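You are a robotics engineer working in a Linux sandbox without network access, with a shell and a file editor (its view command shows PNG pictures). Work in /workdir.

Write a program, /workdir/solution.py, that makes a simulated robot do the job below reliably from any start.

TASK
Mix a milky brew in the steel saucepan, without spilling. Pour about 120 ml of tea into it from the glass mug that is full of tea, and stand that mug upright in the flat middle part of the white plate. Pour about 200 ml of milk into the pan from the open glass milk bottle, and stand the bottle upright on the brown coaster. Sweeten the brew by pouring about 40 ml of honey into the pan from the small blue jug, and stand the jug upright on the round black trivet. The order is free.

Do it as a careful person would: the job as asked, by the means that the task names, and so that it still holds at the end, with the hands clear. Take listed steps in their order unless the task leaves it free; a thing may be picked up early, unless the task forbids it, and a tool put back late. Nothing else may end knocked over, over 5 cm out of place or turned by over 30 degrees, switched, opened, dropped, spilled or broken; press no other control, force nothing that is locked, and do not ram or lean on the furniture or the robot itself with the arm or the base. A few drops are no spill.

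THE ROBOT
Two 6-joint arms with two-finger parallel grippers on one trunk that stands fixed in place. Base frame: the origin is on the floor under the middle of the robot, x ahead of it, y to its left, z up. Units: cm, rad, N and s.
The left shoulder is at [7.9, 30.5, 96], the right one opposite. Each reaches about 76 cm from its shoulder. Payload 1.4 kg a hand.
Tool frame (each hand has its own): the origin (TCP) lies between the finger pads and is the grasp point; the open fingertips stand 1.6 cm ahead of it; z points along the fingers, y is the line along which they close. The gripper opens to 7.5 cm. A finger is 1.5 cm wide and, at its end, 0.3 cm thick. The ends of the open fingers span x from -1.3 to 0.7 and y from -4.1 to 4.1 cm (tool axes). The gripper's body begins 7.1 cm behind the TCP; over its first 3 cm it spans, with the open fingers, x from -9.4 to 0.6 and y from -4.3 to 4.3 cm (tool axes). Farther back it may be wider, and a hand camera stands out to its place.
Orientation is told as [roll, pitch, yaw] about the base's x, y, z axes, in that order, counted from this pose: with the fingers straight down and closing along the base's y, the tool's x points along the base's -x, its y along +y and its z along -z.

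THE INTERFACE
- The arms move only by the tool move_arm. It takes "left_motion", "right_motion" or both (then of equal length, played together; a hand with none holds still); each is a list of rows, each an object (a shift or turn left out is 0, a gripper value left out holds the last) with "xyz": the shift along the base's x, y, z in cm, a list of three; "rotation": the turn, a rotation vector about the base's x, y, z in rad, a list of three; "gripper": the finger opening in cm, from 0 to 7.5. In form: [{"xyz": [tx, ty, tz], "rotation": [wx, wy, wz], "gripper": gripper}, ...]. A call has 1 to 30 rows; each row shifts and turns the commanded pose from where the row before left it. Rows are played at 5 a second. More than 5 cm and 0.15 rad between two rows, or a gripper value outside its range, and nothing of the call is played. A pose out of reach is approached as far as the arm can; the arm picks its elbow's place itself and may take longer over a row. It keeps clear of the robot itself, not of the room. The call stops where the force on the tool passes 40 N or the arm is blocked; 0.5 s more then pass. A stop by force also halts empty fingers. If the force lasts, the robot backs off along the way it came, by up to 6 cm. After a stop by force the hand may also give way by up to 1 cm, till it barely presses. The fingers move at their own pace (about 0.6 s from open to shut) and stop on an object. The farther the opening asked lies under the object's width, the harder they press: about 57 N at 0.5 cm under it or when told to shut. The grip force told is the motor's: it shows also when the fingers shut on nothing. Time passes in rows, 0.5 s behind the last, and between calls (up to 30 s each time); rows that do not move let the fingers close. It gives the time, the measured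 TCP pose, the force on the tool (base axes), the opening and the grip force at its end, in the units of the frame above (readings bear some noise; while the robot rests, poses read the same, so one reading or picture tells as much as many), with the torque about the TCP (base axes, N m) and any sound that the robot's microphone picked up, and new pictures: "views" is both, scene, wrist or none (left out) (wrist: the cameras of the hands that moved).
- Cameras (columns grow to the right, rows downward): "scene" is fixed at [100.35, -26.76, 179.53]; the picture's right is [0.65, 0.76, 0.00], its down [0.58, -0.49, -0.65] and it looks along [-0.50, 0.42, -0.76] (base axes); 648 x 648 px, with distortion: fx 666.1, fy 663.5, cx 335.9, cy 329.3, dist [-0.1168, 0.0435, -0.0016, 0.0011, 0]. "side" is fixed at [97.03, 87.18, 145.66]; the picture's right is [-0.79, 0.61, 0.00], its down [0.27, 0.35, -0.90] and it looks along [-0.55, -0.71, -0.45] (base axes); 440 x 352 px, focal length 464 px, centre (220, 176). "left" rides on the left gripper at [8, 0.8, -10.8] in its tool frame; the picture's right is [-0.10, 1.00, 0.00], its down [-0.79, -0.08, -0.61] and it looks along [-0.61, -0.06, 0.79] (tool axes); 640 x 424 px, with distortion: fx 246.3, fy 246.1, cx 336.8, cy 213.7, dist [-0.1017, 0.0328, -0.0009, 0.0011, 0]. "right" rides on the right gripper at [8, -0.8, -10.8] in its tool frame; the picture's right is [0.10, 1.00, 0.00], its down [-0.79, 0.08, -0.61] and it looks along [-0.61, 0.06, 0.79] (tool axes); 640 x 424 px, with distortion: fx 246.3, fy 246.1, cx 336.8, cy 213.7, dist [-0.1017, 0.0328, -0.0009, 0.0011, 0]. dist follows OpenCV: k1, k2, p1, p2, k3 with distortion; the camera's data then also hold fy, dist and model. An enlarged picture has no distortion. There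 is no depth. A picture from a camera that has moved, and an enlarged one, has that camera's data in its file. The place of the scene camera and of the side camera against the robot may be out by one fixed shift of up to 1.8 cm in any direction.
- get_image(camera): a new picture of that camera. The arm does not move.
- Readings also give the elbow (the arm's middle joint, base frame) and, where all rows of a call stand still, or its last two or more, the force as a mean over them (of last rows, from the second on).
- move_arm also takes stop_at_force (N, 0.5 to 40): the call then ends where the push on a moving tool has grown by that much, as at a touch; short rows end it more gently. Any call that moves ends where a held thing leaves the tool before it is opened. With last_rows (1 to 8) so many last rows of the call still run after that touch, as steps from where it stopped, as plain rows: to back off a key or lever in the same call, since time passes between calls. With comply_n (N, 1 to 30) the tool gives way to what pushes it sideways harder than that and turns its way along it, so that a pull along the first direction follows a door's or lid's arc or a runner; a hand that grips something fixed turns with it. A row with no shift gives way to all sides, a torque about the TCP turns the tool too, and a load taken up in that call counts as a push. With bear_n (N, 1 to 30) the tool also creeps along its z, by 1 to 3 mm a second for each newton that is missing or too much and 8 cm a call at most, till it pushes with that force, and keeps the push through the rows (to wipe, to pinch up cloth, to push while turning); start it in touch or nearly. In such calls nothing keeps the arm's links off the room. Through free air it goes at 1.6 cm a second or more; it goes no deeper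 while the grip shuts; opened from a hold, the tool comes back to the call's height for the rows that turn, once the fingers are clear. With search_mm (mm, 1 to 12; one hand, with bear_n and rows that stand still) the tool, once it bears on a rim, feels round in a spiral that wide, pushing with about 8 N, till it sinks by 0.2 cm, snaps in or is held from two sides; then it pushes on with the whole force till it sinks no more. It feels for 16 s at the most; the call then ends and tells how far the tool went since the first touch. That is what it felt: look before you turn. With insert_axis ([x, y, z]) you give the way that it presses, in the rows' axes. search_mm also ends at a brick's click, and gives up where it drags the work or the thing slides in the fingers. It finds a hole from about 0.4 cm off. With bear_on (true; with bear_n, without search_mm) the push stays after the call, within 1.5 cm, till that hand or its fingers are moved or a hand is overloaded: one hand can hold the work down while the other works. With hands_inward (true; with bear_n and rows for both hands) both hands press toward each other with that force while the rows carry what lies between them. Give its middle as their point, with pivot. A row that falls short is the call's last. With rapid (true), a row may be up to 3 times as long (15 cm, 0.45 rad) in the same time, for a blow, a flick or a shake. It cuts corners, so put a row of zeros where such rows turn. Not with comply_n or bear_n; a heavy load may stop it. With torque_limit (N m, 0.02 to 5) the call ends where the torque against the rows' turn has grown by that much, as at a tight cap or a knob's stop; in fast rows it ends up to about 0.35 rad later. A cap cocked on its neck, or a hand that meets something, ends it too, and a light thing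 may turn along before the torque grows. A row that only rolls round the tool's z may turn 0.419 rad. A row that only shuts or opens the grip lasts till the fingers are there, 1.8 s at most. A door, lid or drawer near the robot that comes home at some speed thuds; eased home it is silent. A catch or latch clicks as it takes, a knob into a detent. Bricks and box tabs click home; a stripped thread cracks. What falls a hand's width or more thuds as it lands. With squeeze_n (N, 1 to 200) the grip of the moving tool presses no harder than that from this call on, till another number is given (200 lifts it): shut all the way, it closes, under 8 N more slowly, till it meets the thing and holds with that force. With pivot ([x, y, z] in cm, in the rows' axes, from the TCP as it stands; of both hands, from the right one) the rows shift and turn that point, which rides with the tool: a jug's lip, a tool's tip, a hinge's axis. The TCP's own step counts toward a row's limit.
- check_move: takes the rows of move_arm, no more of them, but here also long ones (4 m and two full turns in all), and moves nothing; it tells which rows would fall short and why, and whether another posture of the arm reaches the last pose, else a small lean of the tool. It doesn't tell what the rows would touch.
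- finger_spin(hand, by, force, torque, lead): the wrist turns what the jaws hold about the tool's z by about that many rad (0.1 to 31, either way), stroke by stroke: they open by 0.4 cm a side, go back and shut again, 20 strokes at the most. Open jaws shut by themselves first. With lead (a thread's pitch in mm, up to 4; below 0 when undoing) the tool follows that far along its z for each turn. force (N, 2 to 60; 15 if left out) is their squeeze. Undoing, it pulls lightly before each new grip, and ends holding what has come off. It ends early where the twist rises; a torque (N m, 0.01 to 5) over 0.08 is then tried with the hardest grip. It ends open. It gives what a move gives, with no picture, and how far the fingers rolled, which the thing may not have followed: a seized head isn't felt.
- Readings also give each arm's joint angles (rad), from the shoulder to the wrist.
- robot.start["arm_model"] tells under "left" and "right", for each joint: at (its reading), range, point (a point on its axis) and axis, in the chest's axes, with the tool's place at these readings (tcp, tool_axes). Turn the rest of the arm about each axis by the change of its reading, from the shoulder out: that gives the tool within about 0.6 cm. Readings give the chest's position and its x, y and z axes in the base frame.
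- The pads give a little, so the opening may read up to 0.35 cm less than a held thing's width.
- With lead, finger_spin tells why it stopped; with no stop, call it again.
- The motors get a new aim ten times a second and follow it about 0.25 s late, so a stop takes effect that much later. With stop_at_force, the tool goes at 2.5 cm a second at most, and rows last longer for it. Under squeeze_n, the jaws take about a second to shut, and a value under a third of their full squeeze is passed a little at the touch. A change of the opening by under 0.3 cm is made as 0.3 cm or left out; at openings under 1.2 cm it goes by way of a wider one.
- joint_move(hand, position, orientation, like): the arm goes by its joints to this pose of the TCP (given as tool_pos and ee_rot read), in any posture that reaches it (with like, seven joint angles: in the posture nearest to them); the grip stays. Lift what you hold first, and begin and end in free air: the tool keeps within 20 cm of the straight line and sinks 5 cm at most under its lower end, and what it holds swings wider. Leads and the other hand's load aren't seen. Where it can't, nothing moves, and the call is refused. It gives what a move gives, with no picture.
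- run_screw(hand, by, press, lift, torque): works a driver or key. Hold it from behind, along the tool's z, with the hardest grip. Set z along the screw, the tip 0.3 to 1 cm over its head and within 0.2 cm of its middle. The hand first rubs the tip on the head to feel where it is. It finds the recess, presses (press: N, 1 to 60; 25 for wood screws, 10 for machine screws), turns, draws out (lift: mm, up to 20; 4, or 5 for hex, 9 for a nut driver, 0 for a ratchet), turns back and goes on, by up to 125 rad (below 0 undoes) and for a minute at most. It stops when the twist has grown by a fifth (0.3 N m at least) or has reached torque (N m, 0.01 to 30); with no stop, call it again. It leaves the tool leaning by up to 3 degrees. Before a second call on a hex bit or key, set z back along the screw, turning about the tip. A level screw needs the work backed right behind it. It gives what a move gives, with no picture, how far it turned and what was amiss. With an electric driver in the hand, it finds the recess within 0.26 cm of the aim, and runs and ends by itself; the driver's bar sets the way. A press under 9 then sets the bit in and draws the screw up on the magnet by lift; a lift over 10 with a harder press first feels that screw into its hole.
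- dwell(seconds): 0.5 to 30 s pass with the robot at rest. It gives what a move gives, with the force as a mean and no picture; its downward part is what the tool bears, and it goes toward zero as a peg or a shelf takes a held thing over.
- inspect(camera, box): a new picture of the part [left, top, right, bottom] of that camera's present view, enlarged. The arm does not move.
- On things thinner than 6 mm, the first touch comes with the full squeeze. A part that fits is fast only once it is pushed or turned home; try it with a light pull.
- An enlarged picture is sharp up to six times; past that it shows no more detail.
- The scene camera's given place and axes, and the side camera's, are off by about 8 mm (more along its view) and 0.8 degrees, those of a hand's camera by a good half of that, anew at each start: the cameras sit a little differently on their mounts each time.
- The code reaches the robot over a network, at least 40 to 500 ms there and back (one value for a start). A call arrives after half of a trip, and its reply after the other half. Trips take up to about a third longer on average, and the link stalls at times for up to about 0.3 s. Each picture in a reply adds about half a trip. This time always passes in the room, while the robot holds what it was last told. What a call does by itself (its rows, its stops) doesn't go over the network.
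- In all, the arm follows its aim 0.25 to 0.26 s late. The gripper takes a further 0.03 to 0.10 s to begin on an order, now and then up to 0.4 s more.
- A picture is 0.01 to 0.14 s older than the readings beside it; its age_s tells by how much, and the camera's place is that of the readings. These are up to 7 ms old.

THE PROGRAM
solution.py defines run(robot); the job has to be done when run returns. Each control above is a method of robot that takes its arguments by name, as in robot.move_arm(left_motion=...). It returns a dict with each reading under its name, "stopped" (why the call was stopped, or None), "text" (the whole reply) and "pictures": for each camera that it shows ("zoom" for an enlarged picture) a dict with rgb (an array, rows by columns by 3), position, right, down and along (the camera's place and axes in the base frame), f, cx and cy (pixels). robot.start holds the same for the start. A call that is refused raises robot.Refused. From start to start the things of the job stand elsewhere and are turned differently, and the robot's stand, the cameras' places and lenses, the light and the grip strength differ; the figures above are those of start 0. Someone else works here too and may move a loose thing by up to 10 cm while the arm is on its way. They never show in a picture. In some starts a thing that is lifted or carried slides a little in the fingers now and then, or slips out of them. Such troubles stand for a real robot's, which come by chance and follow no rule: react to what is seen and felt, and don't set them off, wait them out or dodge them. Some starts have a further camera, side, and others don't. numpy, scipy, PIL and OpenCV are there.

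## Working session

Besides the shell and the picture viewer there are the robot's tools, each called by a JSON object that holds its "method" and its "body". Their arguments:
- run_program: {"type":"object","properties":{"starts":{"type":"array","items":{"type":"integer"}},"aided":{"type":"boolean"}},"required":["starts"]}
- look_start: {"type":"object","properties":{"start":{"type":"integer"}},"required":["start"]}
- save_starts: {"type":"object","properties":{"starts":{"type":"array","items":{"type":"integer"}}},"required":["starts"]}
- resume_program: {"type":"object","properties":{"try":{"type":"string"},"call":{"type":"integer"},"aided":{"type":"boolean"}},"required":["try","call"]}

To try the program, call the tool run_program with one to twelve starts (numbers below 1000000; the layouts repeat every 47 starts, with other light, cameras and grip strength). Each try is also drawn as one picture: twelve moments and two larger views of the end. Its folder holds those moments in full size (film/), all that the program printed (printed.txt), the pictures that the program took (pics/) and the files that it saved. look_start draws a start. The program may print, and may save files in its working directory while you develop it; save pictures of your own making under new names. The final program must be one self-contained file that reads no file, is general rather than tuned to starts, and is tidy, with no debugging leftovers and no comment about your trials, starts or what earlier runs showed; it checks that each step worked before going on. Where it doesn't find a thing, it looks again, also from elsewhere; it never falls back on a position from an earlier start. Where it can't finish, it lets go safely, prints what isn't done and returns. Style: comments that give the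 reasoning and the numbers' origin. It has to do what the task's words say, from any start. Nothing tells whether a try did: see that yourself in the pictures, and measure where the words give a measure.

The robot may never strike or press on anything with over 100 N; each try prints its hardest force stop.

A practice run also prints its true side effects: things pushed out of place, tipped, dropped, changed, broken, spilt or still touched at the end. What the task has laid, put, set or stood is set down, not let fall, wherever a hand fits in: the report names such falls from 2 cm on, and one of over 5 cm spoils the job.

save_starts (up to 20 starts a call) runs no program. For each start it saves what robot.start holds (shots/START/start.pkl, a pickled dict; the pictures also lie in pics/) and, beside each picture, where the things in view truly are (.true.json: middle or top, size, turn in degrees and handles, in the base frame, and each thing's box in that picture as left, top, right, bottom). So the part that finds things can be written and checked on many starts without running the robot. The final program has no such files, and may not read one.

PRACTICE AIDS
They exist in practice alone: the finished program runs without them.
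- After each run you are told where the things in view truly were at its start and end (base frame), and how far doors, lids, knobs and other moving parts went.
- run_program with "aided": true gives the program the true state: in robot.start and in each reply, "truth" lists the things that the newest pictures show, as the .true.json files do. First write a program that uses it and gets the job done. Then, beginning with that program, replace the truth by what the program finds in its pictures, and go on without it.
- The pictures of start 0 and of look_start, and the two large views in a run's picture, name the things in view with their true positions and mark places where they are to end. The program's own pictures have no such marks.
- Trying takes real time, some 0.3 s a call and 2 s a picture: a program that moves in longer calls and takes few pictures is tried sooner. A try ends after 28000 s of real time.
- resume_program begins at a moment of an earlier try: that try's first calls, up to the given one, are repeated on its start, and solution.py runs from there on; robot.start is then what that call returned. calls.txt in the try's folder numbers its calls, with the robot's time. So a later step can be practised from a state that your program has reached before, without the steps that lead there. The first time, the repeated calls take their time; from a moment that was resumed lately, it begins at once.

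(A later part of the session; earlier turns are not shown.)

```bash
cd /workdir/src; cat e_plan.py; cat a_head.py
```

```text
# ---------------------------------------------------------------- planning

AMPLE = 3.0   # clearances are followed up to this, cm
ENOUGH = 2.2  # more than this makes a plan no better: the map is good to 0.7 cm, the hand to 0.5
AZIMUTHS = np.arange(-170, 181, 10) * DEG


def things_gap(things, points, radii):
    """Least distance of each set of balls (..., n, 3) from the things."""
    gaps, radii = np.full(points.shape[:-1], AMPLE), np.broadcast_to(radii, points.shape[:-1])
    for name, pose in things.items():
        shape, own = SHAPES[name], placed(SHAPES[name].balls, pose)
        margin = AMPLE + radii.max(initial=0) + 1.5
        near = points[..., 2] < own[:, 2].max() + margin
        for axis in (0, 1):
            near &= (points[..., axis] > own[:, axis].min() - margin) & (points[..., axis] < own[:, axis].max() + margin)
        local = (points[near] - pose.p) @ pose.R
        gaps[near] = np.minimum(gaps[near], np.minimum(shape.body_gap(local), shape.handle_gap(local)) - radii[near])
    return gaps.min(-1)


def without(things, *names):
    return {name: pose for name, pose in things.items() if name not in names}


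class Mover:
    """One hand, with or without a vessel in it; `hold` is the vessel's pose in the tool frame."""

    def __init__(self, hand, vessel=None, hold=None, opening=OPEN):
        self.hand, self.vessel, self.hold = hand, vessel, hold
        self.balls = hand_balls(hand, opening)
        self.load = None if vessel is None else SHAPES[vessel].balls

    def gaps(self, tools, arm, things, resting_on=None):
        """At each pose of the ways (the last axis of the stack `tools`), the least gap to the worktop
        and the things. If a way ends with the load standing, `resting_on` lists what it may touch
        besides the worktop, and it may come ever nearer to its neighbours."""
        points = tools.carry(self.balls[:, :3])
        gaps = [things_gap(things, arm, ARM_BALL), things_gap(things, points, self.balls[:, 3]),
                1.5 * (points[..., 2] - self.balls[:, 3] - COUNTER).min(-1)]
        if self.vessel:
            points = (tools @ self.hold).carry(self.load[:, :3])
            gap = things_gap(without(things, *resting_on or ()), points, self.load[:, 3])
            if resting_on is None:
                gaps += [gap, points[..., 2].min(-1) - COUNTER]
            else:
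                gaps.append(gap + np.linspace(0, 1.5, gap.shape[-1]))
        return np.minimum.reduce(gaps)

    def clearance(self, tools, things, resting_on=None):
        """For each way, its least gap or room to the arm's limits."""
        tools = tools.full()
        room, arm = posture(self.hand, tools)
        room = np.array(np.minimum(room.min(-1), AMPLE))
        live = room > 0
        room[live] = np.minimum(room[live], self.gaps(tools.at(live), arm[live], things, resting_on).min(-1))
        return room - (room <= 0)  # so that no lesser cost makes a touch look like the better choice

    def overload(self, tools):
        """The cost of postures in which the load bends the hand down far. From about 15 degrees
        on, friction included, the robot takes itself for blocked and lets the hand sink."""
        give = sag(self.hand, tools, self.hold.carry(SHAPES[self.vessel].centre[None])[0])
        bent = JOBS[self.vessel].weight() * np.hypot(give[..., 1:4].sum(-1), give[..., 4])
        return 0.5 * np.maximum(bent / DEG - 11.5, 0)

    def tool_for(self, vessel_pose):
        return vessel_pose @ self.hold.inverse()

    def drawn_in(self, pose, farther):
        """The pose drawn toward the shoulder until it is within reach, and `farther` cm more."""
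        outward = (pose.p - shoulder(self.hand)) * [1, 1, 0]
        most = max(np.linalg.norm(outward) - 27, 0)
        draws = np.minimum(np.arange(16), most)
        room = posture(self.hand, pose.shifted(-unit(outward) * draws[:, None]))[0]
        return pose.shifted(-unit(outward) * min(draws[np.minimum(room, 1).argmax()] + farther, most))

    def detours(self, start, end):
        """Ways from `start` to `end` as lists of stops, the plainest first: direct, or lifted and drawn
        in. A steep hand can't rise far, so it may also take on the flatter pitch for the lifted part."""
        yield [start, end]
        flatter = max(start, end, key=lambda pose: pose.R[2, 2])
        options = itertools.product((4, 8, 11, 14, 19, 25), (0, 4, 9, 15), range(1 + (abs(start.R[2, 2] - end.R[2, 2]) > 0.1)))
        for rise, draw, flatten in sorted(options, key=lambda option: np.dot(option, [1, 1.5, 8])):
            stops = [start]
            for pose in (start, end):
                swing = azimuth_of(pose.p - shoulder(self.hand)) - azimuth_of(flatter.p - shoulder(self.hand))
                place = np.r_[pose.p[:2], max(pose.p[2], min(start.p[2], end.p[2]) + rise)]
                stops.append(self.drawn_in(Pose(place, turn(UP, swing) @ flatter.R if flatten else pose.R), draw))
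            yield stops + [end]

    def route(self, start, end, things, margin=0.6):
        """The legs of the first detour that keeps well clear, else of the one that lacks least, and
        whether it is safe: `margin` cm from everything, or not much nearer than its ends are."""
        best, least = None, np.inf
        for stops in self.detours(start, end):
            legs = [sweep(self.hand, a, b, 8 + int(np.linalg.norm(b.p - a.p) / 2)) for a, b in zip(stops, stops[1:])]
            path = chain(*legs)
            room, arm = posture(self.hand, path)
            run = np.r_[0, np.cumsum(np.linalg.norm(np.diff(path.p, axis=0), axis=1))]
            lack = 2 * shortfall(room, run, 0.5)
            if lack < least:
                gaps = self.gaps(path, arm, things)
                safe = shortfall(gaps, 0 * run, 1.0) < 1.0 - margin and shortfall(room, 0 * run, 0.0) < 1.0
                lack = max(lack, shortfall(gaps, run, 2.5)) + 3 * (not safe)
                if lack < least:
                    best, least = ([leg for leg in legs if not np.allclose(leg.R[0], leg.R[-1]) or np.ptp(leg.p, axis=0).any()], safe), lack
                    self.dev = round(float(lack), 1), round(float(gaps.min()), 1), round(float(room.min()), 1)  # DEV
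            if least < 0.3:
                break
        return best


def shortfall(room, run, wanted):
    """By how much the room along a way is less than wanted. Near the ends, which may be tight, it
    only has to grow by a quarter of the way `run` from them."""
    return (np.minimum(np.minimum(room[0] + run / 4, room[-1] + (run[-1] - run) / 4), wanted) - room).max()


def slides(tools, offsets, count=4):
    """Straight ways that end at `tools` and begin `offsets` (back, up) from them. With a third
    number, the fingers begin raised by so many degrees, and are as they should be 2/3 along."""
    tools, (back, up, raised) = tools.full(), (*offsets, 0)[:3]
    shares, azimuth = np.linspace(1, 0, count), azimuth_of(tools.R[..., None, :, 2])
    return Pose(tools.p[..., None, :] + (up * UP - back * heading(azimuth)) * shares[:, None],
                turn(heading(azimuth - np.pi / 2), raised * DEG * np.maximum(1.5 * shares - 0.5, 0)) @ tools.R[..., None, :, :])


def strain(hand, tools):
    """How far the fingers point away from the arm's own direction (rad); ties go to the least."""
    return np.abs(wrap(azimuth_of(tools.R[..., 2]) - azimuth_of(tools.p - shoulder(hand))))


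class Grasp(NamedTuple):
    hand: str
    vessel: str
    grip: Grip
    hold: Pose  # the vessel's pose in the tool frame

    def mover(self):
        return Mover(self.hand, self.vessel, self.hold, self.grip.width)

    def eye(self):
        """The hand's camera in the vessel's frame."""
        return self.hold.inverse().carry(np.array([[8, 0.8 * SIDE[self.hand], -10.8]]))[0]

    def slid(self):
        """How far the vessel has slid down in the fingers."""
        return self.hold.inverse().p[2] - self.grip.height

    def rise(self):
        """How far the open hand has to go up, or down, to where it can pass the vessel."""
        return self.grip.drop - max(self.slid() - 0.3, 0)

    def snugness(self):
        """Clearance between the vessel's handle and the hand, on the way in and when shut."""
        tool, gaps = self.hold.inverse(), []
        for mover, way in [(Mover(self.hand), slides(tool, self.grip.ways[0], 8)), (self.mover(), tool)]:
            gaps.append((SHAPES[self.vessel].handle_gap(way.carry(mover.balls[:, :3])) - mover.balls[:, 3]).min())
        return min(gaps)


def all_grasps(vessel):
    grasps = []
    for hand, grip in itertools.product(SIDE, JOBS[vessel].grips):
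        for pitch, handle in itertools.product(grip.pitches, grip.handles):
            tool = Pose(np.array([-grip.short, 0, grip.height]), tool_axes(0, pitch * DEG))
            grasps.append(Grasp(hand, vessel, grip, tool.inverse() @ upright(np.zeros(3), handle * DEG)))
    return [grasp for grasp in grasps if grasp.snugness() > 0.3]


LIFTS = ((0.0, 4.0), (4.0, 3.5), (0.0, 4.0, 12), (2.0, 3.5, 12))  # (back, up, raised) to where a vessel is lifted, and from where it is set down


class Stand(NamedTuple):
    """Taking a vessel from a place, or putting it there."""
    worth: float  # mainly the least clearance, cm
    pose: Pose
    lift: tuple
    way: tuple
    rise: float


def rate_stands(grasp, poses, things, resting_on=()):
    """The worth of the grasp at each of the vessel's poses, with the best lift and way there."""
    mover, rest = grasp.mover(), without(things, grasp.vessel)
    tools = mover.tool_for(poses)
    lifts = np.minimum([mover.clearance(slides(tools, lift), rest, resting_on) for lift in LIFTS], ENOUGH)
    above = tools.shifted(grasp.rise() * UP)
    ways = np.minimum([Mover(grasp.hand).clearance(slides(above, way), rest) for way in grasp.grip.ways], ENOUGH)
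    worth = np.minimum(lifts.max(0), ways.max(0)) - 0.2 * strain(grasp.hand, tools) - mover.overload(tools)
    return worth, lifts.argmax(0), ways.argmax(0)


def best_stand(grasp, poses, things, resting_on=(), cost=0.0):
    poses = chain(poses)
    worth, lift, way = rate_stands(grasp, poses, things, resting_on)
    i = (worth - cost).argmax()
    return Stand(float((worth - cost)[i]), poses.at(i), LIFTS[lift[i]], grasp.grip.ways[way[i]], grasp.rise())


def all_ways_round(places):
    """A vessel at each of the places, turned every way."""
    return chain(upright(places[:, None], AZIMUTHS))


def plan_on_mat(grasp, things):
    """The best way to stand the vessel on its mat."""
    job = JOBS[grasp.vessel]
    middle = things[job.mat].p + job.seat * UP
    offsets = np.vstack([np.zeros((1, 3))] + [circle(0, job.leeway * k, 8) for k in (0.6, 1) if job.leeway])
    poses = all_ways_round(middle + offsets)
    offsets = poses.p - middle  # counted from a point 1 cm toward the handle, which is to be over the mat too
    return best_stand(grasp, poses, things, [job.mat], 0.04 * (offsets * (offsets + 2 * poses.R[..., 0])).sum(1))


class Pour(NamedTuple):
    """Tilting a vessel over the pan."""
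    worth: float
    lip: np.ndarray    # the point of its rim that the liquid leaves by, in its own frame
    toward: float      # azimuth of the stream
    tilts: np.ndarray
    places: np.ndarray  # of the lip at those tilts

    def vessel_at(self, tilt):
        toward, index = np.asarray(self.toward), np.interp(tilt, self.tilts, np.arange(len(self.tilts)))
        R = turn(np.cross(UP, heading(toward)), tilt) @ turn(UP, toward - azimuth_of(self.lip))
        shares = np.maximum(1 - np.abs(np.asarray(index)[..., None] - np.arange(len(self.tilts))), 0)
        return Pose(shares @ self.places - R @ self.lip, R)


LANDING = 5.2  # the stream stays this near the pan's middle; the pan's inside radius is 8.7 cm


def lip_heights(grasp, lip, tilts):
    """The lowest heights of the lip at which the vessel and the camera's housing stay 2.2 cm above the
    pan's rim; 3 cm for the jug, which may swing. Upright they stay higher, as friction leaves the hand
    up to 1.5 cm low on the way back."""
    pan, toward = SHAPES["pan"], unit(lip * [1, 1, 0])
    balls = np.vstack([SHAPES[grasp.vessel].balls, placed(hand_balls(grasp.hand, OPEN)[-1:], grasp.hold.inverse())])
    points = (balls[:, :3] - lip) @ np.swapaxes(turn(np.cross(UP, toward), tilts), -1, -2)
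    over_pan = np.hypot(points[..., 0], points[..., 1]) < pan.width + 7
    margin = np.interp(tilts, [0, JOBS[grasp.vessel].dry * DEG], [3.6, 3.0 if grasp.vessel == "jug" else 2.2])
    return pan.height + margin + np.where(over_pan, balls[:, 3] - points[..., 2], 0.5).max(-1).clip(0.5)


def stream_gap(grasp, lip, tilts):
    """How far the middle of the falling stream stays from the hand."""
    pour = Pour(0, lip, 0.0, tilts, np.zeros((len(tilts), 3)))
    mover = grasp.mover()
    balls = placed(mover.balls, mover.tool_for(pour.vessel_at(tilts)))
    stream = grid([0], [0], -np.arange(10))
    return (np.linalg.norm(balls[..., None, :3] - stream, axis=-1) - balls[..., 3:]).min()


def plan_pour(grasp, things):
    """The best way to tilt the vessel over the pan. A weak flow clings to the wall and drips from
    the foot, so the lip goes past the pan's middle, as far as the stream's arc allows."""
    shape, job, mover = SHAPES[grasp.vessel], JOBS[grasp.vessel], grasp.mover()
    pan, rest, toward = things["pan"].p, without(things, grasp.vessel), AZIMUTHS[:, None]
    inward = unit((shoulder(grasp.hand) - pan) * [1, 1, 0])
    # A steep hand can't hold the jug upright over the pan: it comes there tilted a little already.
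    starts = [(0, 0)] + (list(itertools.product((15, 30, 45), (0, 8))) if shape.spout else [])  # tilt, and how far drawn in
    best = Pour(-np.inf, *[None] * 4)
    for side, (first, drawn) in itertools.product(grasp.grip.pours, starts):
        lip = shape.lip(np.pi if shape.spout else azimuth_of(grasp.hold.R[2]) + side * DEG)
        tilts = np.r_[np.linspace(first, job.dry, 4)[:-1], np.linspace(job.dry, job.steepest, 6)] * DEG
        # The farther a grip's own lip is from its first choice, the more the weight twists the grip.
        cost = 0.008 * abs(abs(side) - abs(grasp.grip.pours[0])) + 0.005 * first + 0.01 * drawn
        cost += 0.6 * max(2.5 - stream_gap(grasp, lip, tilts[-3:]), 0)
        for nearer, higher in itertools.product((0, 2, 3.5), (0, 1.2, 2.5, 6)):
            if ENOUGH - cost - 0.12 * nearer - 0.1 * higher < best.worth:
                continue
            ahead = nearer * heading(toward) @ inward
            past = min(np.sqrt(LANDING ** 2 - nearer ** 2) - job.throw, 2.5) - np.maximum(ahead, 0)
            places = pan + (lip_heights(grasp, lip, tilts) + higher)[:, None] * UP + past[..., None] * heading(toward)
            places = places + (nearer + drawn * np.interp(tilts, tilts[[0, 3]], [1, 0]))[:, None] * inward
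            tools = mover.tool_for(Pour(0, lip, toward, tilts, places).vessel_at(tilts))
            worth = np.minimum(mover.clearance(tools, rest), ENOUGH) - 0.2 * strain(grasp.hand, tools).mean(-1)
            worth -= cost + 0.12 * nearer + 0.1 * higher + mover.overload(tools).max(-1)
            i = worth.argmax()
            if worth[i] > best.worth:
                best = Pour(float(worth[i]), lip, AZIMUTHS[i], tilts, places[i])
    return best


class Errand(NamedTuple):
    """What to do with one grasp: pour or not, and where to put the vessel (None: on its mat)."""
    worth: float
    grasp: Grasp
    pours: bool
    rest_at: Pose = None
    regrasps: int = 0  # how many further errands the vessel will need

    def tightest(self):
        return self.worth + REGRASP * self.regrasps


REGRASP = 0.5  # what another grasp costs, in cm of clearance


def plan_errand(vessel, things, to_pour, spots, bonus=lambda grasp: 0.0):
    """The first errand of the best chain of up to three that gets the vessel poured and on its mat.
    Between them it may rest at `spots`. A chain is worth as much as its tightest step."""
    grasps, mat = all_grasps(vessel), [JOBS[vessel].mat]
    takes = np.array([best_stand(grasp, things[vessel], things, mat).worth + bonus(grasp) for grasp in grasps])
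    if SHAPES[vessel].handle is None:  # then all grasps of one hand and pitch are alike once it is lifted
        count = len(JOBS[vessel].grips[0].handles)
        keep = takes.reshape(-1, count).argmax(1) + np.arange(0, len(takes), count)
        grasps, takes = [grasps[i] for i in keep], takes[keep]
    ends = np.array([plan_on_mat(grasp, things).worth for grasp in grasps])
    pours = np.array([plan_pour(grasp, things).worth if to_pour else np.inf for grasp in grasps])
    direct = np.minimum.reduce([takes, pours, ends]) + 0.02 * takes
    best = Errand(direct.max(), grasps[direct.argmax()], to_pour)
    if best.worth > ENOUGH - 2 * REGRASP:
        return best

    rests = all_ways_round(spots)
    stands = np.array([rate_stands(grasp, rests, things)[0] for grasp in grasps])
    stands -= 0.005 * np.linalg.norm(rests.p - things[vessel].p, axis=1)

    def onward(limits):
        """For each rest, the worth of going on from there by a grasp that is worth `limits` after."""
        return np.minimum(stands, limits[:, None]).max(0)

    finish = onward(ends)
    again = np.minimum(stands, finish).max(1)  # for each grasp: to another rest, and from there to the mat
    chains = [(to_pour, 1, finish), (to_pour, 2, onward(again))]
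    if to_pour:
        chains += [(False, 1, onward(np.minimum(pours, ends))), (False, 2, onward(np.minimum(pours, again)))]
    for pouring, regrasps, later in chains:
        firsts = (np.minimum(takes, pours) if pouring else takes)[:, None]
        worth = np.minimum(np.minimum(firsts, stands), later) + 0.02 * (firsts + stands + later) / 3 - REGRASP * regrasps
        i, j = np.unravel_index(worth.argmax(), worth.shape)
        if worth[i, j] > best.worth:
            best = Errand(worth[i, j], grasps[i], pouring, rests.at(j), regrasps)
    return best
"""Pours tea, milk and honey into the saucepan and stands each vessel on its mat."""

import copy
import itertools
from typing import NamedTuple

import cv2
import numpy as np
from scipy.integrate import cumulative_trapezoid
from scipy.interpolate import PchipInterpolator
from scipy.ndimage import distance_transform_edt
from scipy.optimize import least_squares
from scipy.spatial.transform import Rotation, Slerp

DEG = np.pi / 180
UP = np.array([0.0, 0.0, 1.0])
COUNTER = 90.0  # height of the worktop, cm


class Trouble(Exception):
    """A step did not work out."""


# ---------------------------------------------------------------- geometry

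def unit(v):
    return v / (np.linalg.norm(v, axis=-1, keepdims=True) + 1e-12)


def turn(axis, angle=1.0):
    """Rotation matrices about `axis` by `angle` times its length (both may be arrays)."""
    vec = np.asarray(axis, float) * np.asarray(angle, float)[..., None]
    return Rotation.from_rotvec(vec.reshape(-1, 3)).as_matrix().reshape(vec.shape + (3,))


def turn_vector(R):
    return Rotation.from_matrix(R).as_rotvec()


def heading(azimuth):
    a = np.asarray(azimuth, float)
    return np.stack([np.cos(a), np.sin(a), 0 * a], -1)


def azimuth_of(v):
    return np.arctan2(v[..., 1], v[..., 0])


def wrap(angle):
    return (angle + np.pi) % (2 * np.pi) - np.pi


def grid(xs, ys, zs):
    return np.stack(np.meshgrid(xs, ys, zs, indexing="ij"), -1).reshape(-1, 3).astype(float)


def span(half, step):
    count = int(round(half / step))
    return step * np.arange(-count, count + 1)


def spline(points, count):
    """`count` evenly spaced points on a smooth curve through the given ones."""
    points = np.array(points, float)
    run = np.r_[0, np.cumsum(np.linalg.norm(np.diff(points, axis=0), axis=1))]
    return PchipInterpolator(run, points)(np.linspace(0, run[-1], count))


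class Pose(NamedTuple):
    """Position and axes of a frame; either may hold a stack of them."""
    p: np.ndarray
    R: np.ndarray

    def __matmul__(self, other):
        return Pose(self.p + (self.R @ other.p[..., None])[..., 0], self.R @ other.R)

    def inverse(self):
        back = np.swapaxes(self.R, -1, -2)
        return Pose(-(back @ self.p[..., None])[..., 0], back)

    def carry(self, points):
        """Points (n, 3) of this frame in the outer one."""
        return self.p[..., None, :] + points @ np.swapaxes(self.R, -1, -2)

    def shifted(self, by):
        return Pose(self.p + by, self.R)

    def full(self):
        """The same with both members spread to one stack shape."""
        shape = np.broadcast_shapes(self.p.shape[:-1], self.R.shape[:-2])
        return Pose(np.broadcast_to(self.p, shape + (3,)), np.broadcast_to(self.R, shape + (3, 3)))

    def at(self, index):
        p, R = self.full()
        return Pose(p[index], R[index])


def upright(position, yaw=0.0):
    return Pose(np.asarray(position, float), turn(UP, yaw))


def chain(*paths):
    """Poses and stacks of poses joined into one stack."""
    paths = [path.full() for path in paths]
    return Pose(np.vstack([path.p.reshape(-1, 3) for path in paths]),
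                np.vstack([path.R.reshape(-1, 3, 3) for path in paths]))
```

```bash
cd /workdir/runs; grep -v "^   #" 033_start102/out.txt | cut -c1-170 | head -90
```

```text
resect by ['jug', 'bottle', 'coaster']
hand left [ 4.03  0.58 -5.55] [ 1.85 -0.5  -0.13] [-12.5    2.68   4.27]
resect by ['trivet', 'plate', 'pan', 'jug', 'bottle']
hand right [-3.26 -1.63 -0.53] [ 0.44 -0.64 -0.28] [-12.96  -2.95   3.66]
resect by ['trivet', 'plate', 'pan', 'jug', 'coaster']
travel (-0.5, 3.0, 5.0) 1
travel (-0.5, 3.0, 5.0) 1
errand jug 1.52 right 8.9 True [ 37.72 -11.57  90.  ]
travel (-0.5, 3.0, 3.4) 1
doubt mug scene 0.7 [ 0.01 -0.04 -0.  ] 0.59
  found (array([0., 0., 0.]), -8) 0.72
aim [-0.    0.06 -0.08] [1.46 2.49] -2.2999420467088973 0.85
home [-0.06 -0.17 -0.12] [-0.09  0.24] 0.81
home [-0.09 -0.29  0.13] [-0.21 -0.1 ] 0.82
home [-0.06 -0.15  0.04] [-0.07 -0.19] 0.92
shut jug 6.0
hold jug [-0. -0. -0.] [0. 0. 0.] [0.69 0.66] 6.0
hold jug [-0. -0. -0.] [0. 0. 0.] [0.69 0.65] 6.0
hold jug [-0. -0. -0.] [0. 0. 0.] [0.67 0.64] 6.0
pour jug 1.97
travel (-0.5, 3.0, 4.7) 3
hold jug [-0.15  0.12  0.27] [-0.15 -0.31 -0.42] [0.75 0.65] 6.0
plumb held None
load scene [-0.71  0.22 -0.16] [-38.63 -19.18] [-35.18 -20.32] 0.85
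load side [-0.72  0.07 -0.55] [-34.47 -23.1 ] [-35.18 -20.32] 0.99
load shift [-0.74  0.16 -0.36]
hold jug [0.2  0.19 0.17] [-0.06  2.16 -0.48] [0.74 0.57] 6.0
amber 53 50.2 0.0
hold jug [0.2  0.19 0.17] [-0.06  2.16 -0.48] [0.77 0.74] 6.0
amber 55 55.1 0.0
hold jug [0.24 0.18 0.32] [-0.56  2.46 -0.64] [0.77 0.66] 6.0
amber 57 56.6 0.0
hold jug [0.24 0.18 0.32] [-0.56  2.46 -0.64] [0.73 0.69] 6.0
amber 59 59.1 0.0
hold jug [0.24 0.18 0.32] [-0.56  2.46 -0.64] [0.71 0.65] 6.0
amber 61 60.7 0.01
hold jug [0.24 0.18 0.32] [-0.56  2.46 -0.64] [0.68 0.65] 6.0
amber 63 63.1 0.97
hold jug [0.24 0.18 0.32] [-0.56  2.46 -0.64] [0.64 0.62] 6.0
hold jug [0.24 0.18 0.32] [-0.56  2.46 -0.64] [0.65 0.62] 6.0
top jug 79.6 read 80.0
jug top 79.6
hold jug [0.3  0.18 0.18] [-0.46  2.85 -0.6 ] [0.78 0.71] 6.0
put jug [ 37.72 -11.57  90.  ] 2.19
travel (-0.5, 3.0, 7.1) 3
doubt pan scene 0.61 [-0.04  0.01  0.  ] 0.77
  found (array([0., 0., 0.]), 0) 0.59
hold jug [ 0.64  0.03 -0.09] [-0.02  4.69 -0.71] [0.69 0.57] 6.0
plumb held None
load scene [-0.07 -0.19 -0.18] [-1.34 -1.04] [1.   0.66] 0.83
load side [0.35 0.1  0.32] [ 0.21 -1.55] [1.   0.66] 0.98
load shift [ 0.36 -0.13  0.3 ]
down [-0.22 -0.16 -0.22] [-0.24  0.07] 0.2
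travel (-0.5, 3.0, 5.0) 1
confirm jug scene [ 0.33 -0.15  0.  ] 1.125117300953942 0.9
errand jug 2.14 right 8.4 False None
travel (-0.5, 3.0, 5.0) 1
aim [-0.12  0.29  0.11] [-0.73 -1.57] 0.7140461280590295 0.95
home [-0.15 -0.05 -0.05] [-0.19  0.06] 0.99
home [-0.1  -0.08 -0.13] [-0.3   0.15] 1.0
home [ 0.01 -0.16 -0.1 ] [-0.16  0.02] 1.02
shut jug 6.14
hold jug [-0. -0. -0.] [0. 0. 0.] [0.61 0.59] 6.14
hold jug [-0. -0. -0.] [0. 0. 0.] [0.7  0.64] 6.14
hold jug [-0.04 -0.07  0.2 ] [ 0.15 -2.18 -0.23] [0.7  0.63] 6.14
put jug [ 68.82 -28.44  91.8 ] 2.07
travel (-0.5, 3.0, 2.0) 3
hold jug [-0.04 -0.07  0.2 ] [ 0.15 -2.18 -0.23] [0.64 0.64] 6.14
plumb held None
load scene [-0.77  0.06 -1.16] [1.17 0.53] [ 0.01 -0.38] 0.69
load side [-0.73 -0.04 -0.86] [ 2.51 -1.55] [ 0.01 -0.38] 0.98
load shift [-0.64 -0.01 -0.57]
down [-0.28 -0.07 -0.05] [-0.12  0.14] 0.1
travel (-0.5, 3.0, 5.0) 1
confirm jug scene [-0.23  0.03  0.  ] -0.23208658495758164 0.78
errand mug -23.23 right 6.0 True None
errand bottle 0.98 right 7.0 True [40.11 13.5  90.  ]
travel (-0.5, 3.0, 5.0) 1
plumb [ 1.08 -0.45  0.  ]
aim [-0.51  0.27 -0.65] [0.14 0.08] -0.5289795208832071 0.85
home [ 0.1  -0.18  0.01] [-0.11 -0.06] 0.93
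home [-0.    0.14  0.02] [-0.01 -0.12] 0.96
home [ 0.05  0.05 -0.05] [-0.16 -0.22] 0.94
home [ 0.04  0.02 -0.  ] [0.17 0.23] 0.98
home [-0.17 -0.    0.01] [ 0.08 -0.02] 0.99
home [-0.06 -0.02  0.02] [ 0.1  -0.12] 1.04
shut bottle 7.0
hold bottle [ 0.06  0.05 -0.07] [-0.16  0.4   0.01] 0.96 7.0
hold bottle [ 0.11 -0.02 -0.13] [ 0.12  1.   -0.13] 0.97 7.0
hold bottle [ 0.15 -0.02 -0.17] [-0.01  1.48 -0.29] 0.97 7.0
```

```bash
cd /workdir/src; cat d_vision.py d_x.py
```

```text
# ---------------------------------------------------------------- pictures

class View:
    """A picture with its camera. `mend` corrects the camera's given pose."""

    def __init__(self, picture, mend=None):
        axes = np.array([picture["right"], picture["down"], picture["along"]], float).T
        self.camera = Pose(np.array(picture["position"], float), axes)
        if mend is not None:
            self.camera = mend @ self.camera
        self.eye = self.camera.p
        self.rgb = picture["rgb"]
        self.focal = np.array([picture["f"], picture.get("fy", picture["f"])])
        self.centre = np.array([picture["cx"], picture["cy"]]) - 0.5
        self.dist = picture.get("dist")
        self.size = np.array(self.rgb.shape[1::-1])
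        self.screens = np.zeros((0, 4))  # balls (x, y, z, radius) that may hide things
        self.white = np.zeros(3)         # the tone that colours are counted from
        self._tones, self._edges = {}, {}

    def box_round(self, points):
        """The box, of the picture's own proportions and inside it, that holds the points."""
        pixels = self.project(points)
        low, high = np.maximum(pixels.min(0), 0), np.minimum(pixels.max(0), self.size)
        half = self.size * np.clip(((high - low) / self.size).max(), 1 / 6, 1) / 2  # sharp up to six times
        middle = np.clip((low + high) / 2, half, self.size - half)
        return [int(v) for v in np.r_[middle - half, middle + half]]

    def project(self, points):
        d = (points - self.eye) @ self.camera.R
        xy = d[..., :2] / np.maximum(d[..., 2:], 1e-3)
        if self.dist is not None:
            k1, k2, p1, p2 = self.dist[:4]
            x, y = xy[..., 0], xy[..., 1]
            r2 = np.minimum(x * x + y * y, 4)
            gain = 1 + k1 * r2 + k2 * r2 * r2
            xy = np.stack([x * gain + 2 * p1 * x * y + p2 * (r2 + 2 * x * x),
                           y * gain + p1 * (r2 + 2 * y * y) + 2 * p2 * x * y], -1)
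        return xy * self.focal + self.centre

    def rays(self, pixels):
        """The directions in which those pixels (n, 2) look."""
        xy = (pixels - self.centre) / self.focal
        if self.dist is not None:
            xy = cv2.undistortPoints(xy[:, None], np.eye(3), np.array(self.dist, float))[:, 0]
        return unit(np.c_[xy, np.ones(len(xy))]) @ self.camera.R.T

    def scale(self, point):
        """Pixels to the cm at that point."""
        return self.focal[0] / max((point - self.eye) @ self.camera.R[:, 2], 1)

    def frames(self, pixels):
        return ((pixels > 2) & (pixels < self.size - 3)).all(-1)

    def sees(self, points):
        return self.frames(self.project(points)) & (sight_gap(self.eye, points, self.screens) > 0)

    def tone(self, blur):
        """The smoothed picture in log units, where shade and colour cast are mere offsets."""
        blur = round(blur * 4) / 4
        if blur not in self._tones:
            self._tones[blur] = cv2.GaussianBlur(np.log(self.rgb.astype(np.float32) + 15), (0, 0), blur)
        return self._tones[blur]

    def colour(self, points, blur=1.0):
        """Brightness, redness (against blue) and greenness at the points, counted from `white`."""
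        tone = sample(self.tone(blur), self.project(points)) - self.white
        return tone @ np.array([[1 / 3, 1, -0.5], [1 / 3, 0, 1], [1 / 3, -1, -0.5]])

    def edges(self, blur):
        """Per pixel (cos, sin) of twice the edge normal's angle, times the edge's distinctness.
        Summed along an outline, edges that follow it add up and clutter cancels."""
        blur = round(blur * 2) / 2
        if blur not in self._edges:
            fine = max(0.75, blur / 2)
            gy, gx = (fine * slope for slope in np.gradient(self.tone(fine), axis=(0, 1)))
            xx, yy, xy = (gx * gx).sum(-1), (gy * gy).sum(-1), (gx * gy).sum(-1)
            field = np.dstack([xx - yy, 2 * xy]) / (xx + yy + FAINT ** 2)[..., None]
            self._edges[blur] = cv2.GaussianBlur(field, (0, 0), max(0.5, 0.7 * blur))
        return self._edges[blur]

    def normals(self, points, tangents):
        """The pixels of an outline, and its normals there."""
        pixels = self.project(points)
        along = unit(self.project(points + 0.02 * tangents) - pixels)
        return pixels, along[..., ::-1] * [1, -1]

    def edge_profile(self, pixels, normals, offsets, blur):
        """How distinct (0 to 1) an edge is at each offset along each normal."""
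        step = offsets[1] - offsets[0]
        across = np.r_[offsets[0] - step, offsets, offsets[-1] + step][:, None] * normals[:, None, None]
        along = np.array([-2, 0, 2])[:, None, None] * blur * (normals[:, ::-1] * [-1, 1])[:, None, None]
        grid = pixels[:, None, None] + along + across
        tone = sample(self.tone(blur), grid).mean(1)
        slope = np.linalg.norm(tone[:, 2:] - tone[:, :-2], axis=-1) / (2 * step) * blur
        return slope ** 2 / (slope ** 2 + FAINT ** 2) * self.frames(grid[:, 1, 1:-1])


FAINT = 0.045  # slope of the tone (per blur width) that counts as half an edge; grain stays below it


def sample(image, pixels):
    flat = pixels.reshape(-1, 2).astype(np.float32)
    padded = np.resize(flat, (len(flat) // 1024 + 1, 1024, 2))
    values = cv2.remap(image, padded, None, cv2.INTER_LINEAR, borderMode=cv2.BORDER_REPLICATE)
    return values.reshape(-1, image.shape[2])[:len(flat)].reshape(pixels.shape[:-1] + image.shape[2:])


def sight_gap(eye, points, balls):
    """By how much the lines of sight to the points miss the balls (..., n, 4)."""
    rays, to_balls = points - eye, balls[..., :3] - eye
    length = np.linalg.norm(rays, axis=-1, keepdims=True)
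    along = (rays / length) @ np.swapaxes(to_balls, -1, -2)
    nearest = np.clip(along, 0, length)
    miss = np.sqrt(np.maximum((to_balls ** 2).sum(-1)[..., None, :] - 2 * along * nearest + nearest ** 2, 0))
    return (miss - balls[..., None, :, 3]).min(-1, initial=99.0)


def seen_outline(view, shape, pose, **parts):
    """The shape's outline as the view would show it, in the base frame."""
    points, tangents = shape.outline((view.eye - pose.p) @ pose.R, **parts)
    return pose.carry(points), tangents @ pose.R.T


def match(view, points, tangents, shifts, slack):
    """How well the outline follows edges at each shift, allowing it to be `slack` cm off."""
    _, normals = view.normals(points, tangents)
    double = np.c_[normals[:, 0] ** 2 - normals[:, 1] ** 2, 2 * normals[:, 0] * normals[:, 1]]
    pixels = view.project(points + shifts[:, None])
    field = sample(view.edges(np.clip(slack * view.scale(points.mean(0)), 1, 10)), pixels)
    return ((field * double).sum(-1) * view.frames(pixels)).mean(-1)


def fit(view, shape, pose, spread, reach):
    """Draws the shape's outline onto the picture's edges, from at most `reach` cm off.
    `spread` is how far the pose may be wrong (three shifts, three turns).
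    Gives the pose and the share of its visible outline that lies on edges."""
    middle = np.array([0, 0, shape.height / 2])
    stiffness, moved = 1 / (np.array(spread, float) + 1e-5) ** 2, np.zeros(6)
    scale = view.scale(pose.carry(middle)[0])
    for width in np.geomspace(reach * scale / 2, min(reach * scale / 2, max(0.05 * scale, 1.25)), 7):
        points, tangents = seen_outline(view, shape, pose)
        seen = view.sees(points)
        if seen.sum() < max(10, 0.2 * len(seen)):
            return pose, 0.0
        points, centre = points[seen], pose.carry(middle)[0]
        pixels, normals = view.normals(points, tangents[seen])
        slopes = np.stack([((view.project(points + 0.01 * e) - pixels) * normals).sum(1) / 0.01 for e in np.eye(3)], -1)
        slopes = np.hstack([slopes, np.cross(points - centre, slopes)])
        blur = float(np.clip(width / 3, 0.75, 3))
        offsets = np.arange(-3 * width, 3 * width + 1e-6, max(0.6 * blur, width / 8))
        profile, step = view.edge_profile(pixels, normals, offsets, blur), np.zeros(6)
        # Each point is drawn to the mean of the edges near it, the harder the more distinct they are.
        for narrowing in np.linspace(1, 0.58, 8):
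            window = np.exp(-0.5 * ((offsets - (slopes @ step)[:, None]) / (width * narrowing)) ** 2)
            mass = (profile * window).sum(1)
            aims = (profile * window) @ offsets / (mass + 1e-9)
            weights = mass / (mass + 0.15 * window.sum(1) + 1e-9) / (2 * width ** 2)
            step = np.linalg.solve(slopes.T @ (weights[:, None] * slopes) + np.diag(stiffness),
                                   slopes.T @ (weights * aims) - stiffness * moved)
        moved += step
        R = turn(step[3:]) @ pose.R
        pose = Pose(centre + step[:3] - R @ middle, R)
    return pose, float(np.mean([np.interp(at, offsets, row) for at, row in zip(slopes @ step, profile)]))


def peaks(shifts, scores, count, apart):
    """Indices of the best scores, no two of them closer than `apart`."""
    scores, found = scores.copy(), []
    while len(found) < count and np.isfinite(scores.max()):
        found.append(scores.argmax())
        scores[np.linalg.norm(shifts - shifts[found[-1]], axis=1) < apart] = -np.inf
    return found


def likeness(view, shape, points):
    """How well (0 to 1) the colour at each point suits the shape."""
    usual, spread = shape.colour
    off = (((view.colour(points, 1.5) - usual) / spread) ** 2).sum(-1)
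    return view.frames(view.project(points)) / (1 + (off / 4) ** 2)


def on_edges(view, shape, pose, details=True):
    """How well (up to 1) the outline lies on edges; 0 if too little of it shows."""
    points, tangents = seen_outline(view, shape, pose, details=details)
    seen = view.sees(points)
    return float(match(view, points[seen], tangents[seen], np.zeros((1, 3)), 0.06)[0]) if seen.mean() > 0.25 else 0.0


def label_contrast(view, shape, pose, shifts, inset):
    """At each shift, how well (up to 1) the labels' borders are blue inside and not blue outside."""
    inner, outer = pose.carry(shape.label_borders(inset))
    seen = view.sees(inner) & (((outer - pose.p) * [1, 1, 0] * unit(view.eye - outer)).sum(1) > 0.25 * shape.width)
    redder = view.colour(outer[seen] + shifts[:, None], 0.75) - view.colour(inner[seen] + shifts[:, None], 0.75)
    return np.tanh(redder[..., 1] / 0.3).sum(1) / (seen.sum() + 2)


def judge(view, shape, pose):
    """How sure it is that the thing is there: outline (up to 1) and colour (up to 0.4).
    The bottle's glass is faint and its milk may be gone, so its labels count instead."""
    patch = pose.carry(shape.patch)
    plain = view.sees(patch)
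    colour = likeness(view, shape, patch[plain]).mean() if plain.any() else 0.5
    if shape.labels:
        contrast = label_contrast(view, shape, pose, np.zeros((1, 3)), max(0.12, 1.2 / view.scale(pose.p)))[0]
        colour = 0.25 + 0.5 * colour + 1.5 * contrast
    return on_edges(view, shape, pose, not shape.glass) + 0.4 * colour


def shown(view, shape, pose):
    """The share of the thing's outline that nothing hides."""
    return view.sees(seen_outline(view, shape, pose)[0]).mean()


def label_scores(view, shape, pose, turns):
    """How well the blue of the labels is where it should be with the bottle turned by each of `turns`.
    The front label has blue in every column; the back one is white with a blue border."""
    angles = np.arange(0, 2 * np.pi, 2 * DEG)
    points = pose.carry(heading(angles) * shape.width + np.linspace(2.6, 5.4, 8)[:, None, None] * UP)
    seen = view.sees(points) & ((heading(angles) @ pose.R.T * unit(view.eye - points)).sum(-1) > 0.25)
    blue = np.clip((-0.55 - np.sort(view.colour(points)[..., 1], axis=0)[1]) / 0.15, -1, 1) * seen.mean(0)
    expected = np.interp(np.abs(wrap(angles - turns[:, None])) / DEG, [72, 78, 114, 120, 122, 128], [1, -1, -1, 1, 1, -1])
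    return expected @ blue / 75


def turn_scores(view, shape, pose, turns):
    """How well the handle lies on edges with the thing turned by each of `turns` about its axis."""
    if shape.labels:
        return label_scores(view, shape, pose, turns)
    scores = np.zeros(len(turns))
    core = np.array([(0, 0, z, shape.radius(z)) for z in np.arange(2, shape.height - 1)])
    for i, angle in enumerate(turns):
        turned = pose @ upright(np.zeros(3), angle)
        points, tangents = seen_outline(view, shape, turned, body=False)
        seen = view.sees(points)
        if shape.glass:  # before the glass itself, its streaks would pass for a handle
            seen &= sight_gap(view.eye, view.eye + 2 * (points - view.eye), placed(core, pose)) > 0.1
        if seen.any():
            scores[i] = match(view, points[seen], tangents[seen], np.zeros((1, 3)), 0.15)[0] * seen.sum() / 40
        if not shape.glass:
            scores[i] += 0.4 * likeness(view, shape, turned.carry(np.insert(shape.handle[5:15], 1, 0, axis=1))).mean()
    return scores


def all_round(shape):
    """Turns about the axis that move the thing's outermost point by 0.3 cm each."""
    return np.arange(0, 2 * np.pi, 0.3 / np.hypot(*shape.balls[:, :2].T).max())


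def faced(view, shape, pose):
    """The pose turned about its axis so that its details are where the picture has them."""
    if shape.flat:
        return pose
    turns = all_round(shape)
    return pose @ upright(np.zeros(3), turns[turn_scores(view, shape, pose, turns).argmax()])


def candidates(view, shape, tiles, shifts, slack, count, others=None):
    """The likeliest poses of the thing, best first. Each of the poses `tiles` is tried at all
    `shifts`, which must be small enough to leave the outline much the same.
    Places that one of the things `others` takes up are left out."""
    places, scores, axes = [], [], []
    for tile in tiles:
        patch = tile.carry(shape.patch)
        # Some of the patch may be hidden, so its better half counts.
        colours = np.sort(likeness(view, shape, patch + shifts[:, None]))[:, len(patch) // 2:].mean(-1)
        likely = colours >= 0.4 * colours.max() + 1e-3
        for name, pose in (others or {}).items():
            likely &= np.linalg.norm((tile.p + shifts - pose.p)[:, :2], axis=1) > SHAPES[name].width + shape.width - 3
        if likely.any():
            points, tangents = seen_outline(view, shape, tile, details=False)
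            seen = view.sees(points) | (len(tiles) > 1)
            if seen.any():
                scores.append(match(view, points[seen], tangents[seen], shifts[likely], slack) + 0.3 * colours[likely])
                places.append(tile.p + shifts[likely])
                axes += [tile.R] * likely.sum()
    if not places:
        return []
    places, scores = np.vstack(places), np.concatenate(scores)
    return [Pose(places[i], axes[i]) for i in peaks(places, scores, count, 4 * slack)]


def locate(view, shape, guess, across, tilt, turned=False):
    """Finds the thing near a guess that is up to `across` cm and about `tilt` rad off, and may be
    `turned` any way about its axis. Gives its pose and judge's verdict."""
    sight = middle_of(shape, guess) - view.eye
    distance, along = np.linalg.norm(sight), unit(sight)
    side = unit(np.cross(along, view.camera.R[:, 1]))
    step = max(0.15, across / 10)
    shifts = grid(span(across, step), span(across, step), span(min(across, 0.1 * distance), 0.05 * distance))
    shifts = shifts @ np.array([side, np.cross(along, side), along])
    best = guess, 0.0
    for pose in candidates(view, shape, [guess], shifts, 0.8 * step, 3):
        pose = faced(view, shape, pose) if turned else pose
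        pose, _ = fit(view, shape, pose, [min(across, 1.0)] * 3 + [tilt, tilt, 0.15], 0.15 + 1.2 * step + 3 * tilt)
        best = max(best, (pose, judge(view, shape, pose)), key=lambda pair: pair[1])
    return best


def follow(view, shape, guess, shifts, spread, details=True):
    """Finds the thing at one of small `shifts` from where it was; the least shift wins a tie."""
    points, tangents = seen_outline(view, shape, guess, details=details)
    seen = view.sees(points)
    if not seen.any():
        return guess, 0.0
    scores = match(view, points[seen], tangents[seen], shifts, 0.08) - 0.04 * np.linalg.norm(shifts, axis=1)
    pose, _ = fit(view, shape, guess.shifted(shifts[scores.argmax()]), spread, 0.2 + 4 * max(spread[3:5]))
    return pose, judge(view, shape, pose)


def by_labels(view, shape, guess, reach, turns, tilt):
    """Finds the bottle up to `reach` cm, `turns` rad about its axis and about `tilt` rad from a guess.
    Its glass is faint, so the borders of its labels count most: blue inside, and not blue outside."""
    pose = guess
    for step in np.geomspace(reach / 7, 0.05, 2 + (reach > 1)):
        along = unit(pose.p + 4.5 * pose.R[:, 2] - view.eye)  # to the labels' middle
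        side = unit(np.cross(along, pose.R[:, 2]))
        shifts = grid(span(reach, step), span(reach, step), span(1.5 * reach, 3 * step)) @ np.array([side, np.cross(side, along), along])
        tried = []
        for angle in span(turns, 1.3 * step / shape.width):
            turned = pose @ upright(np.zeros(3), angle)
            points, tangents = seen_outline(view, shape, turned, details=False)
            plain = view.sees(points) & (np.arange(len(points)) % 2 == 0)
            if plain.any():
                scores = label_contrast(view, shape, turned, shifts, 0.7 * step + 0.04) - 0.02 * np.linalg.norm(shifts, axis=1)
                scores += 0.7 * match(view, points[plain], tangents[plain], shifts, 0.8 * step)
                tried.append((scores.max(), turned.shifted(shifts[scores.argmax()])))
        if not tried:
            return guess, 0.0
        sure, pose = max(tried, key=lambda pair: pair[0])
        pose, _ = fit(view, shape, pose, [0.3] * 3 + [tilt, tilt, 0.05], 0.25 + step)
        reach, turns = 1.5 * step, 2 * step / shape.width
    return pose, sure - 0.2  # so that it compares with judge's verdict


def pinpoint(view, shape, guess, across, tilt, turned=False):
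    """As locate, but the bottle is also sought by its labels: its outline alone may slip along its axis."""
    pose, sure = locate(view, shape, guess, across, tilt, turned)
    if not shape.labels:
        return pose, sure
    poses = [pose] + [by_labels(view, shape, start, reach, 10 * DEG, tilt)[0] for start, reach in [(pose, 0.8), (guess, across)]]
    return max(((pose, judge(view, shape, pose)) for pose in poses), key=lambda pair: pair[1])


def plumb(view):
    """The turn that sets the camera level, or None if the picture doesn't tell that to 0.7 degrees.
    Most straight edges of a kitchen run along the base's axes."""
    grey = np.clip(70 * (view.tone(0.75).mean(-1) - 2.7), 0, 255).astype(np.uint8)
    found = cv2.createLineSegmentDetector(cv2.LSD_REFINE_NONE, 1.0, 0.6, 1.0).detect(grey)[0]
    if found is None:
        return None
    starts, ends = found.reshape(-1, 2, 2).swapaxes(0, 1)
    a, b, length = view.rays(starts), view.rays(ends), np.linalg.norm(ends - starts, axis=1)
    good = (length > 12) & (sight_gap(view.eye, view.eye + 30 * unit(a + b), view.screens) > 0.3)
    normals, middles, length = unit(np.cross(a, b))[good], unit(a + b)[good], length[good]
    errors = grid(span(8, 0.35), span(8, 0.35), span(2.5, 0.5)) * DEG
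    axes = turn(errors)
    askew = ((normals @ axes) ** 2 / np.maximum(1 - (middles @ axes) ** 2, 0.05)).min(-1)
    # An edge's ends are good to a quarter pixel, and 25 pixels of edge count as one observation.
    evidence = np.exp(-0.5 * askew / ((0.3 * DEG) ** 2 + (0.25 / length) ** 2)) @ np.minimum(length, 80) / 25
    evidence -= 0.5 * ((errors / DEG / [3.5, 3.5, 1]) ** 2).sum(1)
    weights = np.exp(evidence - evidence.max())
    mean = np.average(errors, 0, weights) * [1, 1, 0]
    return turn(-mean) if np.average(((errors - mean)[:, :2] ** 2).sum(1), 0, weights) < (0.7 * DEG) ** 2 else None


def middle_of(shape, pose):
    return pose.p + pose.R[..., 2] * shape.height / 2


def at_height(view, point, height):
    """The point slid along the line of sight to that height: a picture tells distance poorly."""
    return view.eye + (point - view.eye) * (height - view.eye[2]) / (point[2] - view.eye[2])


def aside(view, point, other):
    """How far apart two points are across the line of sight."""
    return np.linalg.norm(np.cross(point - other, unit(other - view.eye)))


def stood(view, shape, pose, height):
    """The seen pose made upright and brought to the height that the thing stands at."""
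    middle = at_height(view, middle_of(shape, pose), height + shape.height / 2)
    return upright(np.r_[middle[:2], height], azimuth_of(pose.R[:, 0]))


def resect(view, seen, things):
    """Where a hand's camera truly is among the things, from the directions in which it saw them.
    Gives the turn that mends its axes, and the shift from its given place to that among the things."""
    bearings = unit(np.array([middle_of(SHAPES[name], pose) - view.eye for name, pose in seen.items()]))
    places = np.array([middle_of(SHAPES[name], things[name]) - view.eye for name in seen])

    def misfit(x):  # in units of what each may be off: bearings 0.4 deg, the hand 4 deg, the map 3 cm, height 0.5 cm
        off = (bearings @ turn(x[:3]).T - unit(places - x[3:])) / 0.007
        return np.r_[off.ravel(), x[:3] / 0.07, x[3:] / [3.0, 3.0, 0.5]]

    x = least_squares(misfit, np.zeros(6), loss="cauchy", f_scale=1.5, x_scale=[0.02] * 3 + [1] * 3).x
    return turn(x[:3]), x[3:]


def worktop_tone(view):
    """The median tone of the worktop, which is mostly bare."""
    points = grid(np.arange(42, 80, 2.0), np.arange(-40, 50, 2.0), [COUNTER])
    return np.median(sample(view.tone(1), view.project(points[view.sees(points)])), 0)


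class Fingers:
    """The outline of the open fingers as their hand's camera sees it (tool frame)."""
    height = 0.0
    LOWER_EDGE = spline([(0.7, 3.98, 1.22), (0.7, 4.19, -0.08), (0.7, 4.55, -1.78), (0.7, 5.31, -3.58), (0.7, 6.0, -5.28)], 22)
    UPPER_EDGE = spline([(-0.68, 3.75, 1.22), (-1.83, 3.75, -0.08), (-2.79, 3.75, -1.38), (-3.57, 3.75, -2.58)], 14)

    def outline(self, eye):
        edges = [edge * [1, side, 1] for edge in (self.LOWER_EDGE, self.UPPER_EDGE) for side in (-1, 1)]
        return np.vstack(edges), unit(np.vstack([np.gradient(edge, axis=0) for edge in edges]))


def mount_error(view, tool):
    """The correction (tool frame) that makes the hand's camera see the fingers where they are."""
    shifts = grid(*[span(1.5, 0.1)] * 3)
    scores = match(view, *seen_outline(view, Fingers(), tool), shifts, 0.08) - 0.02 * (shifts ** 2).sum(1)
    seen, _ = fit(view, Fingers(), tool.shifted(shifts[scores.argmax()]), [0.4] * 3 + [0.005] * 3, 0.15)
    return seen.inverse() @ tool




# ---------------------------------------------------------------- gauging

def slid_down(view, shape, pose):
    """How far below `pose` the held mug has slid. Clear glass takes on whatever is behind it,
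    so only the edges of its thick foot count, and no slide is likeliest."""
    points, tangents = shape.outline((view.eye - pose.p) @ pose.R)
    foot = (points[:, 2] < 1.4) & (np.abs(tangents[:, 2]) < 0.5)
    if not foot.any():
        return 0.0
    drops = np.arange(-0.9, 5.0, 0.03)  # then it would hang by its rim
    scores = match(view, pose.carry(points[foot]), tangents[foot] @ pose.R.T, -drops[:, None] * pose.R[:, 2], 0.05)
    best = (scores - np.interp(np.abs(drops), [0, 0.3, 2], [0, 0.09, 0.14])).argmax()
    slid_down.dev = scores[best], np.where(np.abs(drops - drops[best]) > 0.25, scores, -1).max()  # DEV
    return float(drops[best]) if scores[best] > 0.15 else 0.0


def swung(view, shape, tool, hold):
    """The hold of the jug, which may have slid, and swung about the line between the pads.
    It changes only if the outline then fits well, and clearly better."""
    shifts, tried = grid(span(0.8, 0.1), [0], span(0.8, 0.1)) @ tool.R.T, []
    for angle in span(24 * DEG, 2 * DEG):
        guess = tool @ Pose(np.zeros(3), turn([0, 1, 0], angle)) @ hold
        points, tangents = seen_outline(view, shape, guess)
        seen = view.sees(points)
        if seen.any():
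            scores = match(view, points[seen], tangents[seen], shifts, 0.08) - 0.04 * np.linalg.norm(shifts, axis=1)
            tried.append((scores.max() - 0.1 * abs(angle) - min(0.7 * abs(angle), 0.05), guess.shifted(shifts[scores.argmax()])))
    if not tried:
        return hold
    found, _ = fit(view, shape, max(tried, key=lambda pair: pair[0])[1], [0.2] * 3 + [0.02, 0.02, 0.04], 0.3)
    now, before = on_edges(view, shape, found), on_edges(view, shape, tool @ hold)
    swung.dev = now, before  # DEV
    return tool.inverse() @ found if now > max(before + 0.06, 0.5) else hold


def amber_area(view, pose):
    """How much (square cm) of the jug's spout is yellower than its dark inside. The glaze is blue,
    and its highlights are pink rather than yellow, so this grows when honey comes into view."""
    step, level = 0.05, [SHAPES["jug"].height - 0.1]
    spout, inside = (view.colour(pose.carry(grid(np.arange(*ends, step), span(1.1, step), level)), 0.75) @ [0, 0.5, 1]
                     for ends in [(-4.6, -2.0), (-2.0, -1.2)])
    return float(np.clip((spout - np.median(inside) - 0.15) / 0.1, 0, 1).sum() * step ** 2)


def liquid_volume(view, shape, pose, expected, doubt):
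    """What an upright glass vessel holds, by the edge that its level draws on the near wall."""
    levels = np.arange(1.5, 11.8, 0.03)
    volumes = shape.volume(levels)
    likely = np.abs(volumes - expected) < 4 * doubt
    azimuths = azimuth_of((view.eye - pose.p) @ pose.R) + span(57 * DEG, 3 * DEG)
    outward = heading(azimuths) * (shape.radius(levels) - 0.22)[:, None, None]  # the glass is about that thick
    heights = levels[:, None] - outward @ pose.R[2] / pose.R[2, 2]  # the level stays level if the vessel leans
    points = pose.carry(outward + heights[..., None] * UP)
    bare = ~shape.labelled(azimuths, heights, 0.3) & view.frames(view.project(points))
    step, wide = (view.colour(points - half * pose.R[:, 2]) - view.colour(points + half * pose.R[:, 2]) for half in (0.12, 0.36))
    if shape.labels:
        # Milk hides all behind it, so in each column its level is the lowest sharp edge. From 6.5 cm up
        # the hand shades it; there it is enough that the milk is smooth just below.
        size = np.linalg.norm(step, axis=-1)
        sharp = size - np.clip(((wide * unit(step)).sum(-1) - size) / 2, 0, size)
        edge = np.tanh((sharp / 0.07) ** 2) * bare
        below = np.maximum(np.maximum.accumulate(edge * ((levels < 6.5) & likely)[:, None]), 0.7 * edge)
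        strength = edge - np.vstack([0 * below[:10], below[:-10]])
    else:  # tea takes the blue out of whatever is behind it, and leaves the red
        strength = 0.6 * np.tanh(step @ [-1, 1 / 2, 1 / 3] / 0.15) + 0.4 * np.tanh(step[..., 1] / 0.1)
    scores = likely * (strength * bare).sum(1) / (bare.sum(1) + 3)
    best = (scores - 0.05 * np.minimum(((volumes - expected) / doubt) ** 2, 8)).argmax()
    liquid_volume.dev = scores[best], np.where(np.abs(levels - levels[best]) > 0.4, scores, -1).max()  # DEV
    return float(volumes[best]) if scores[best] > 0.2 else None
```

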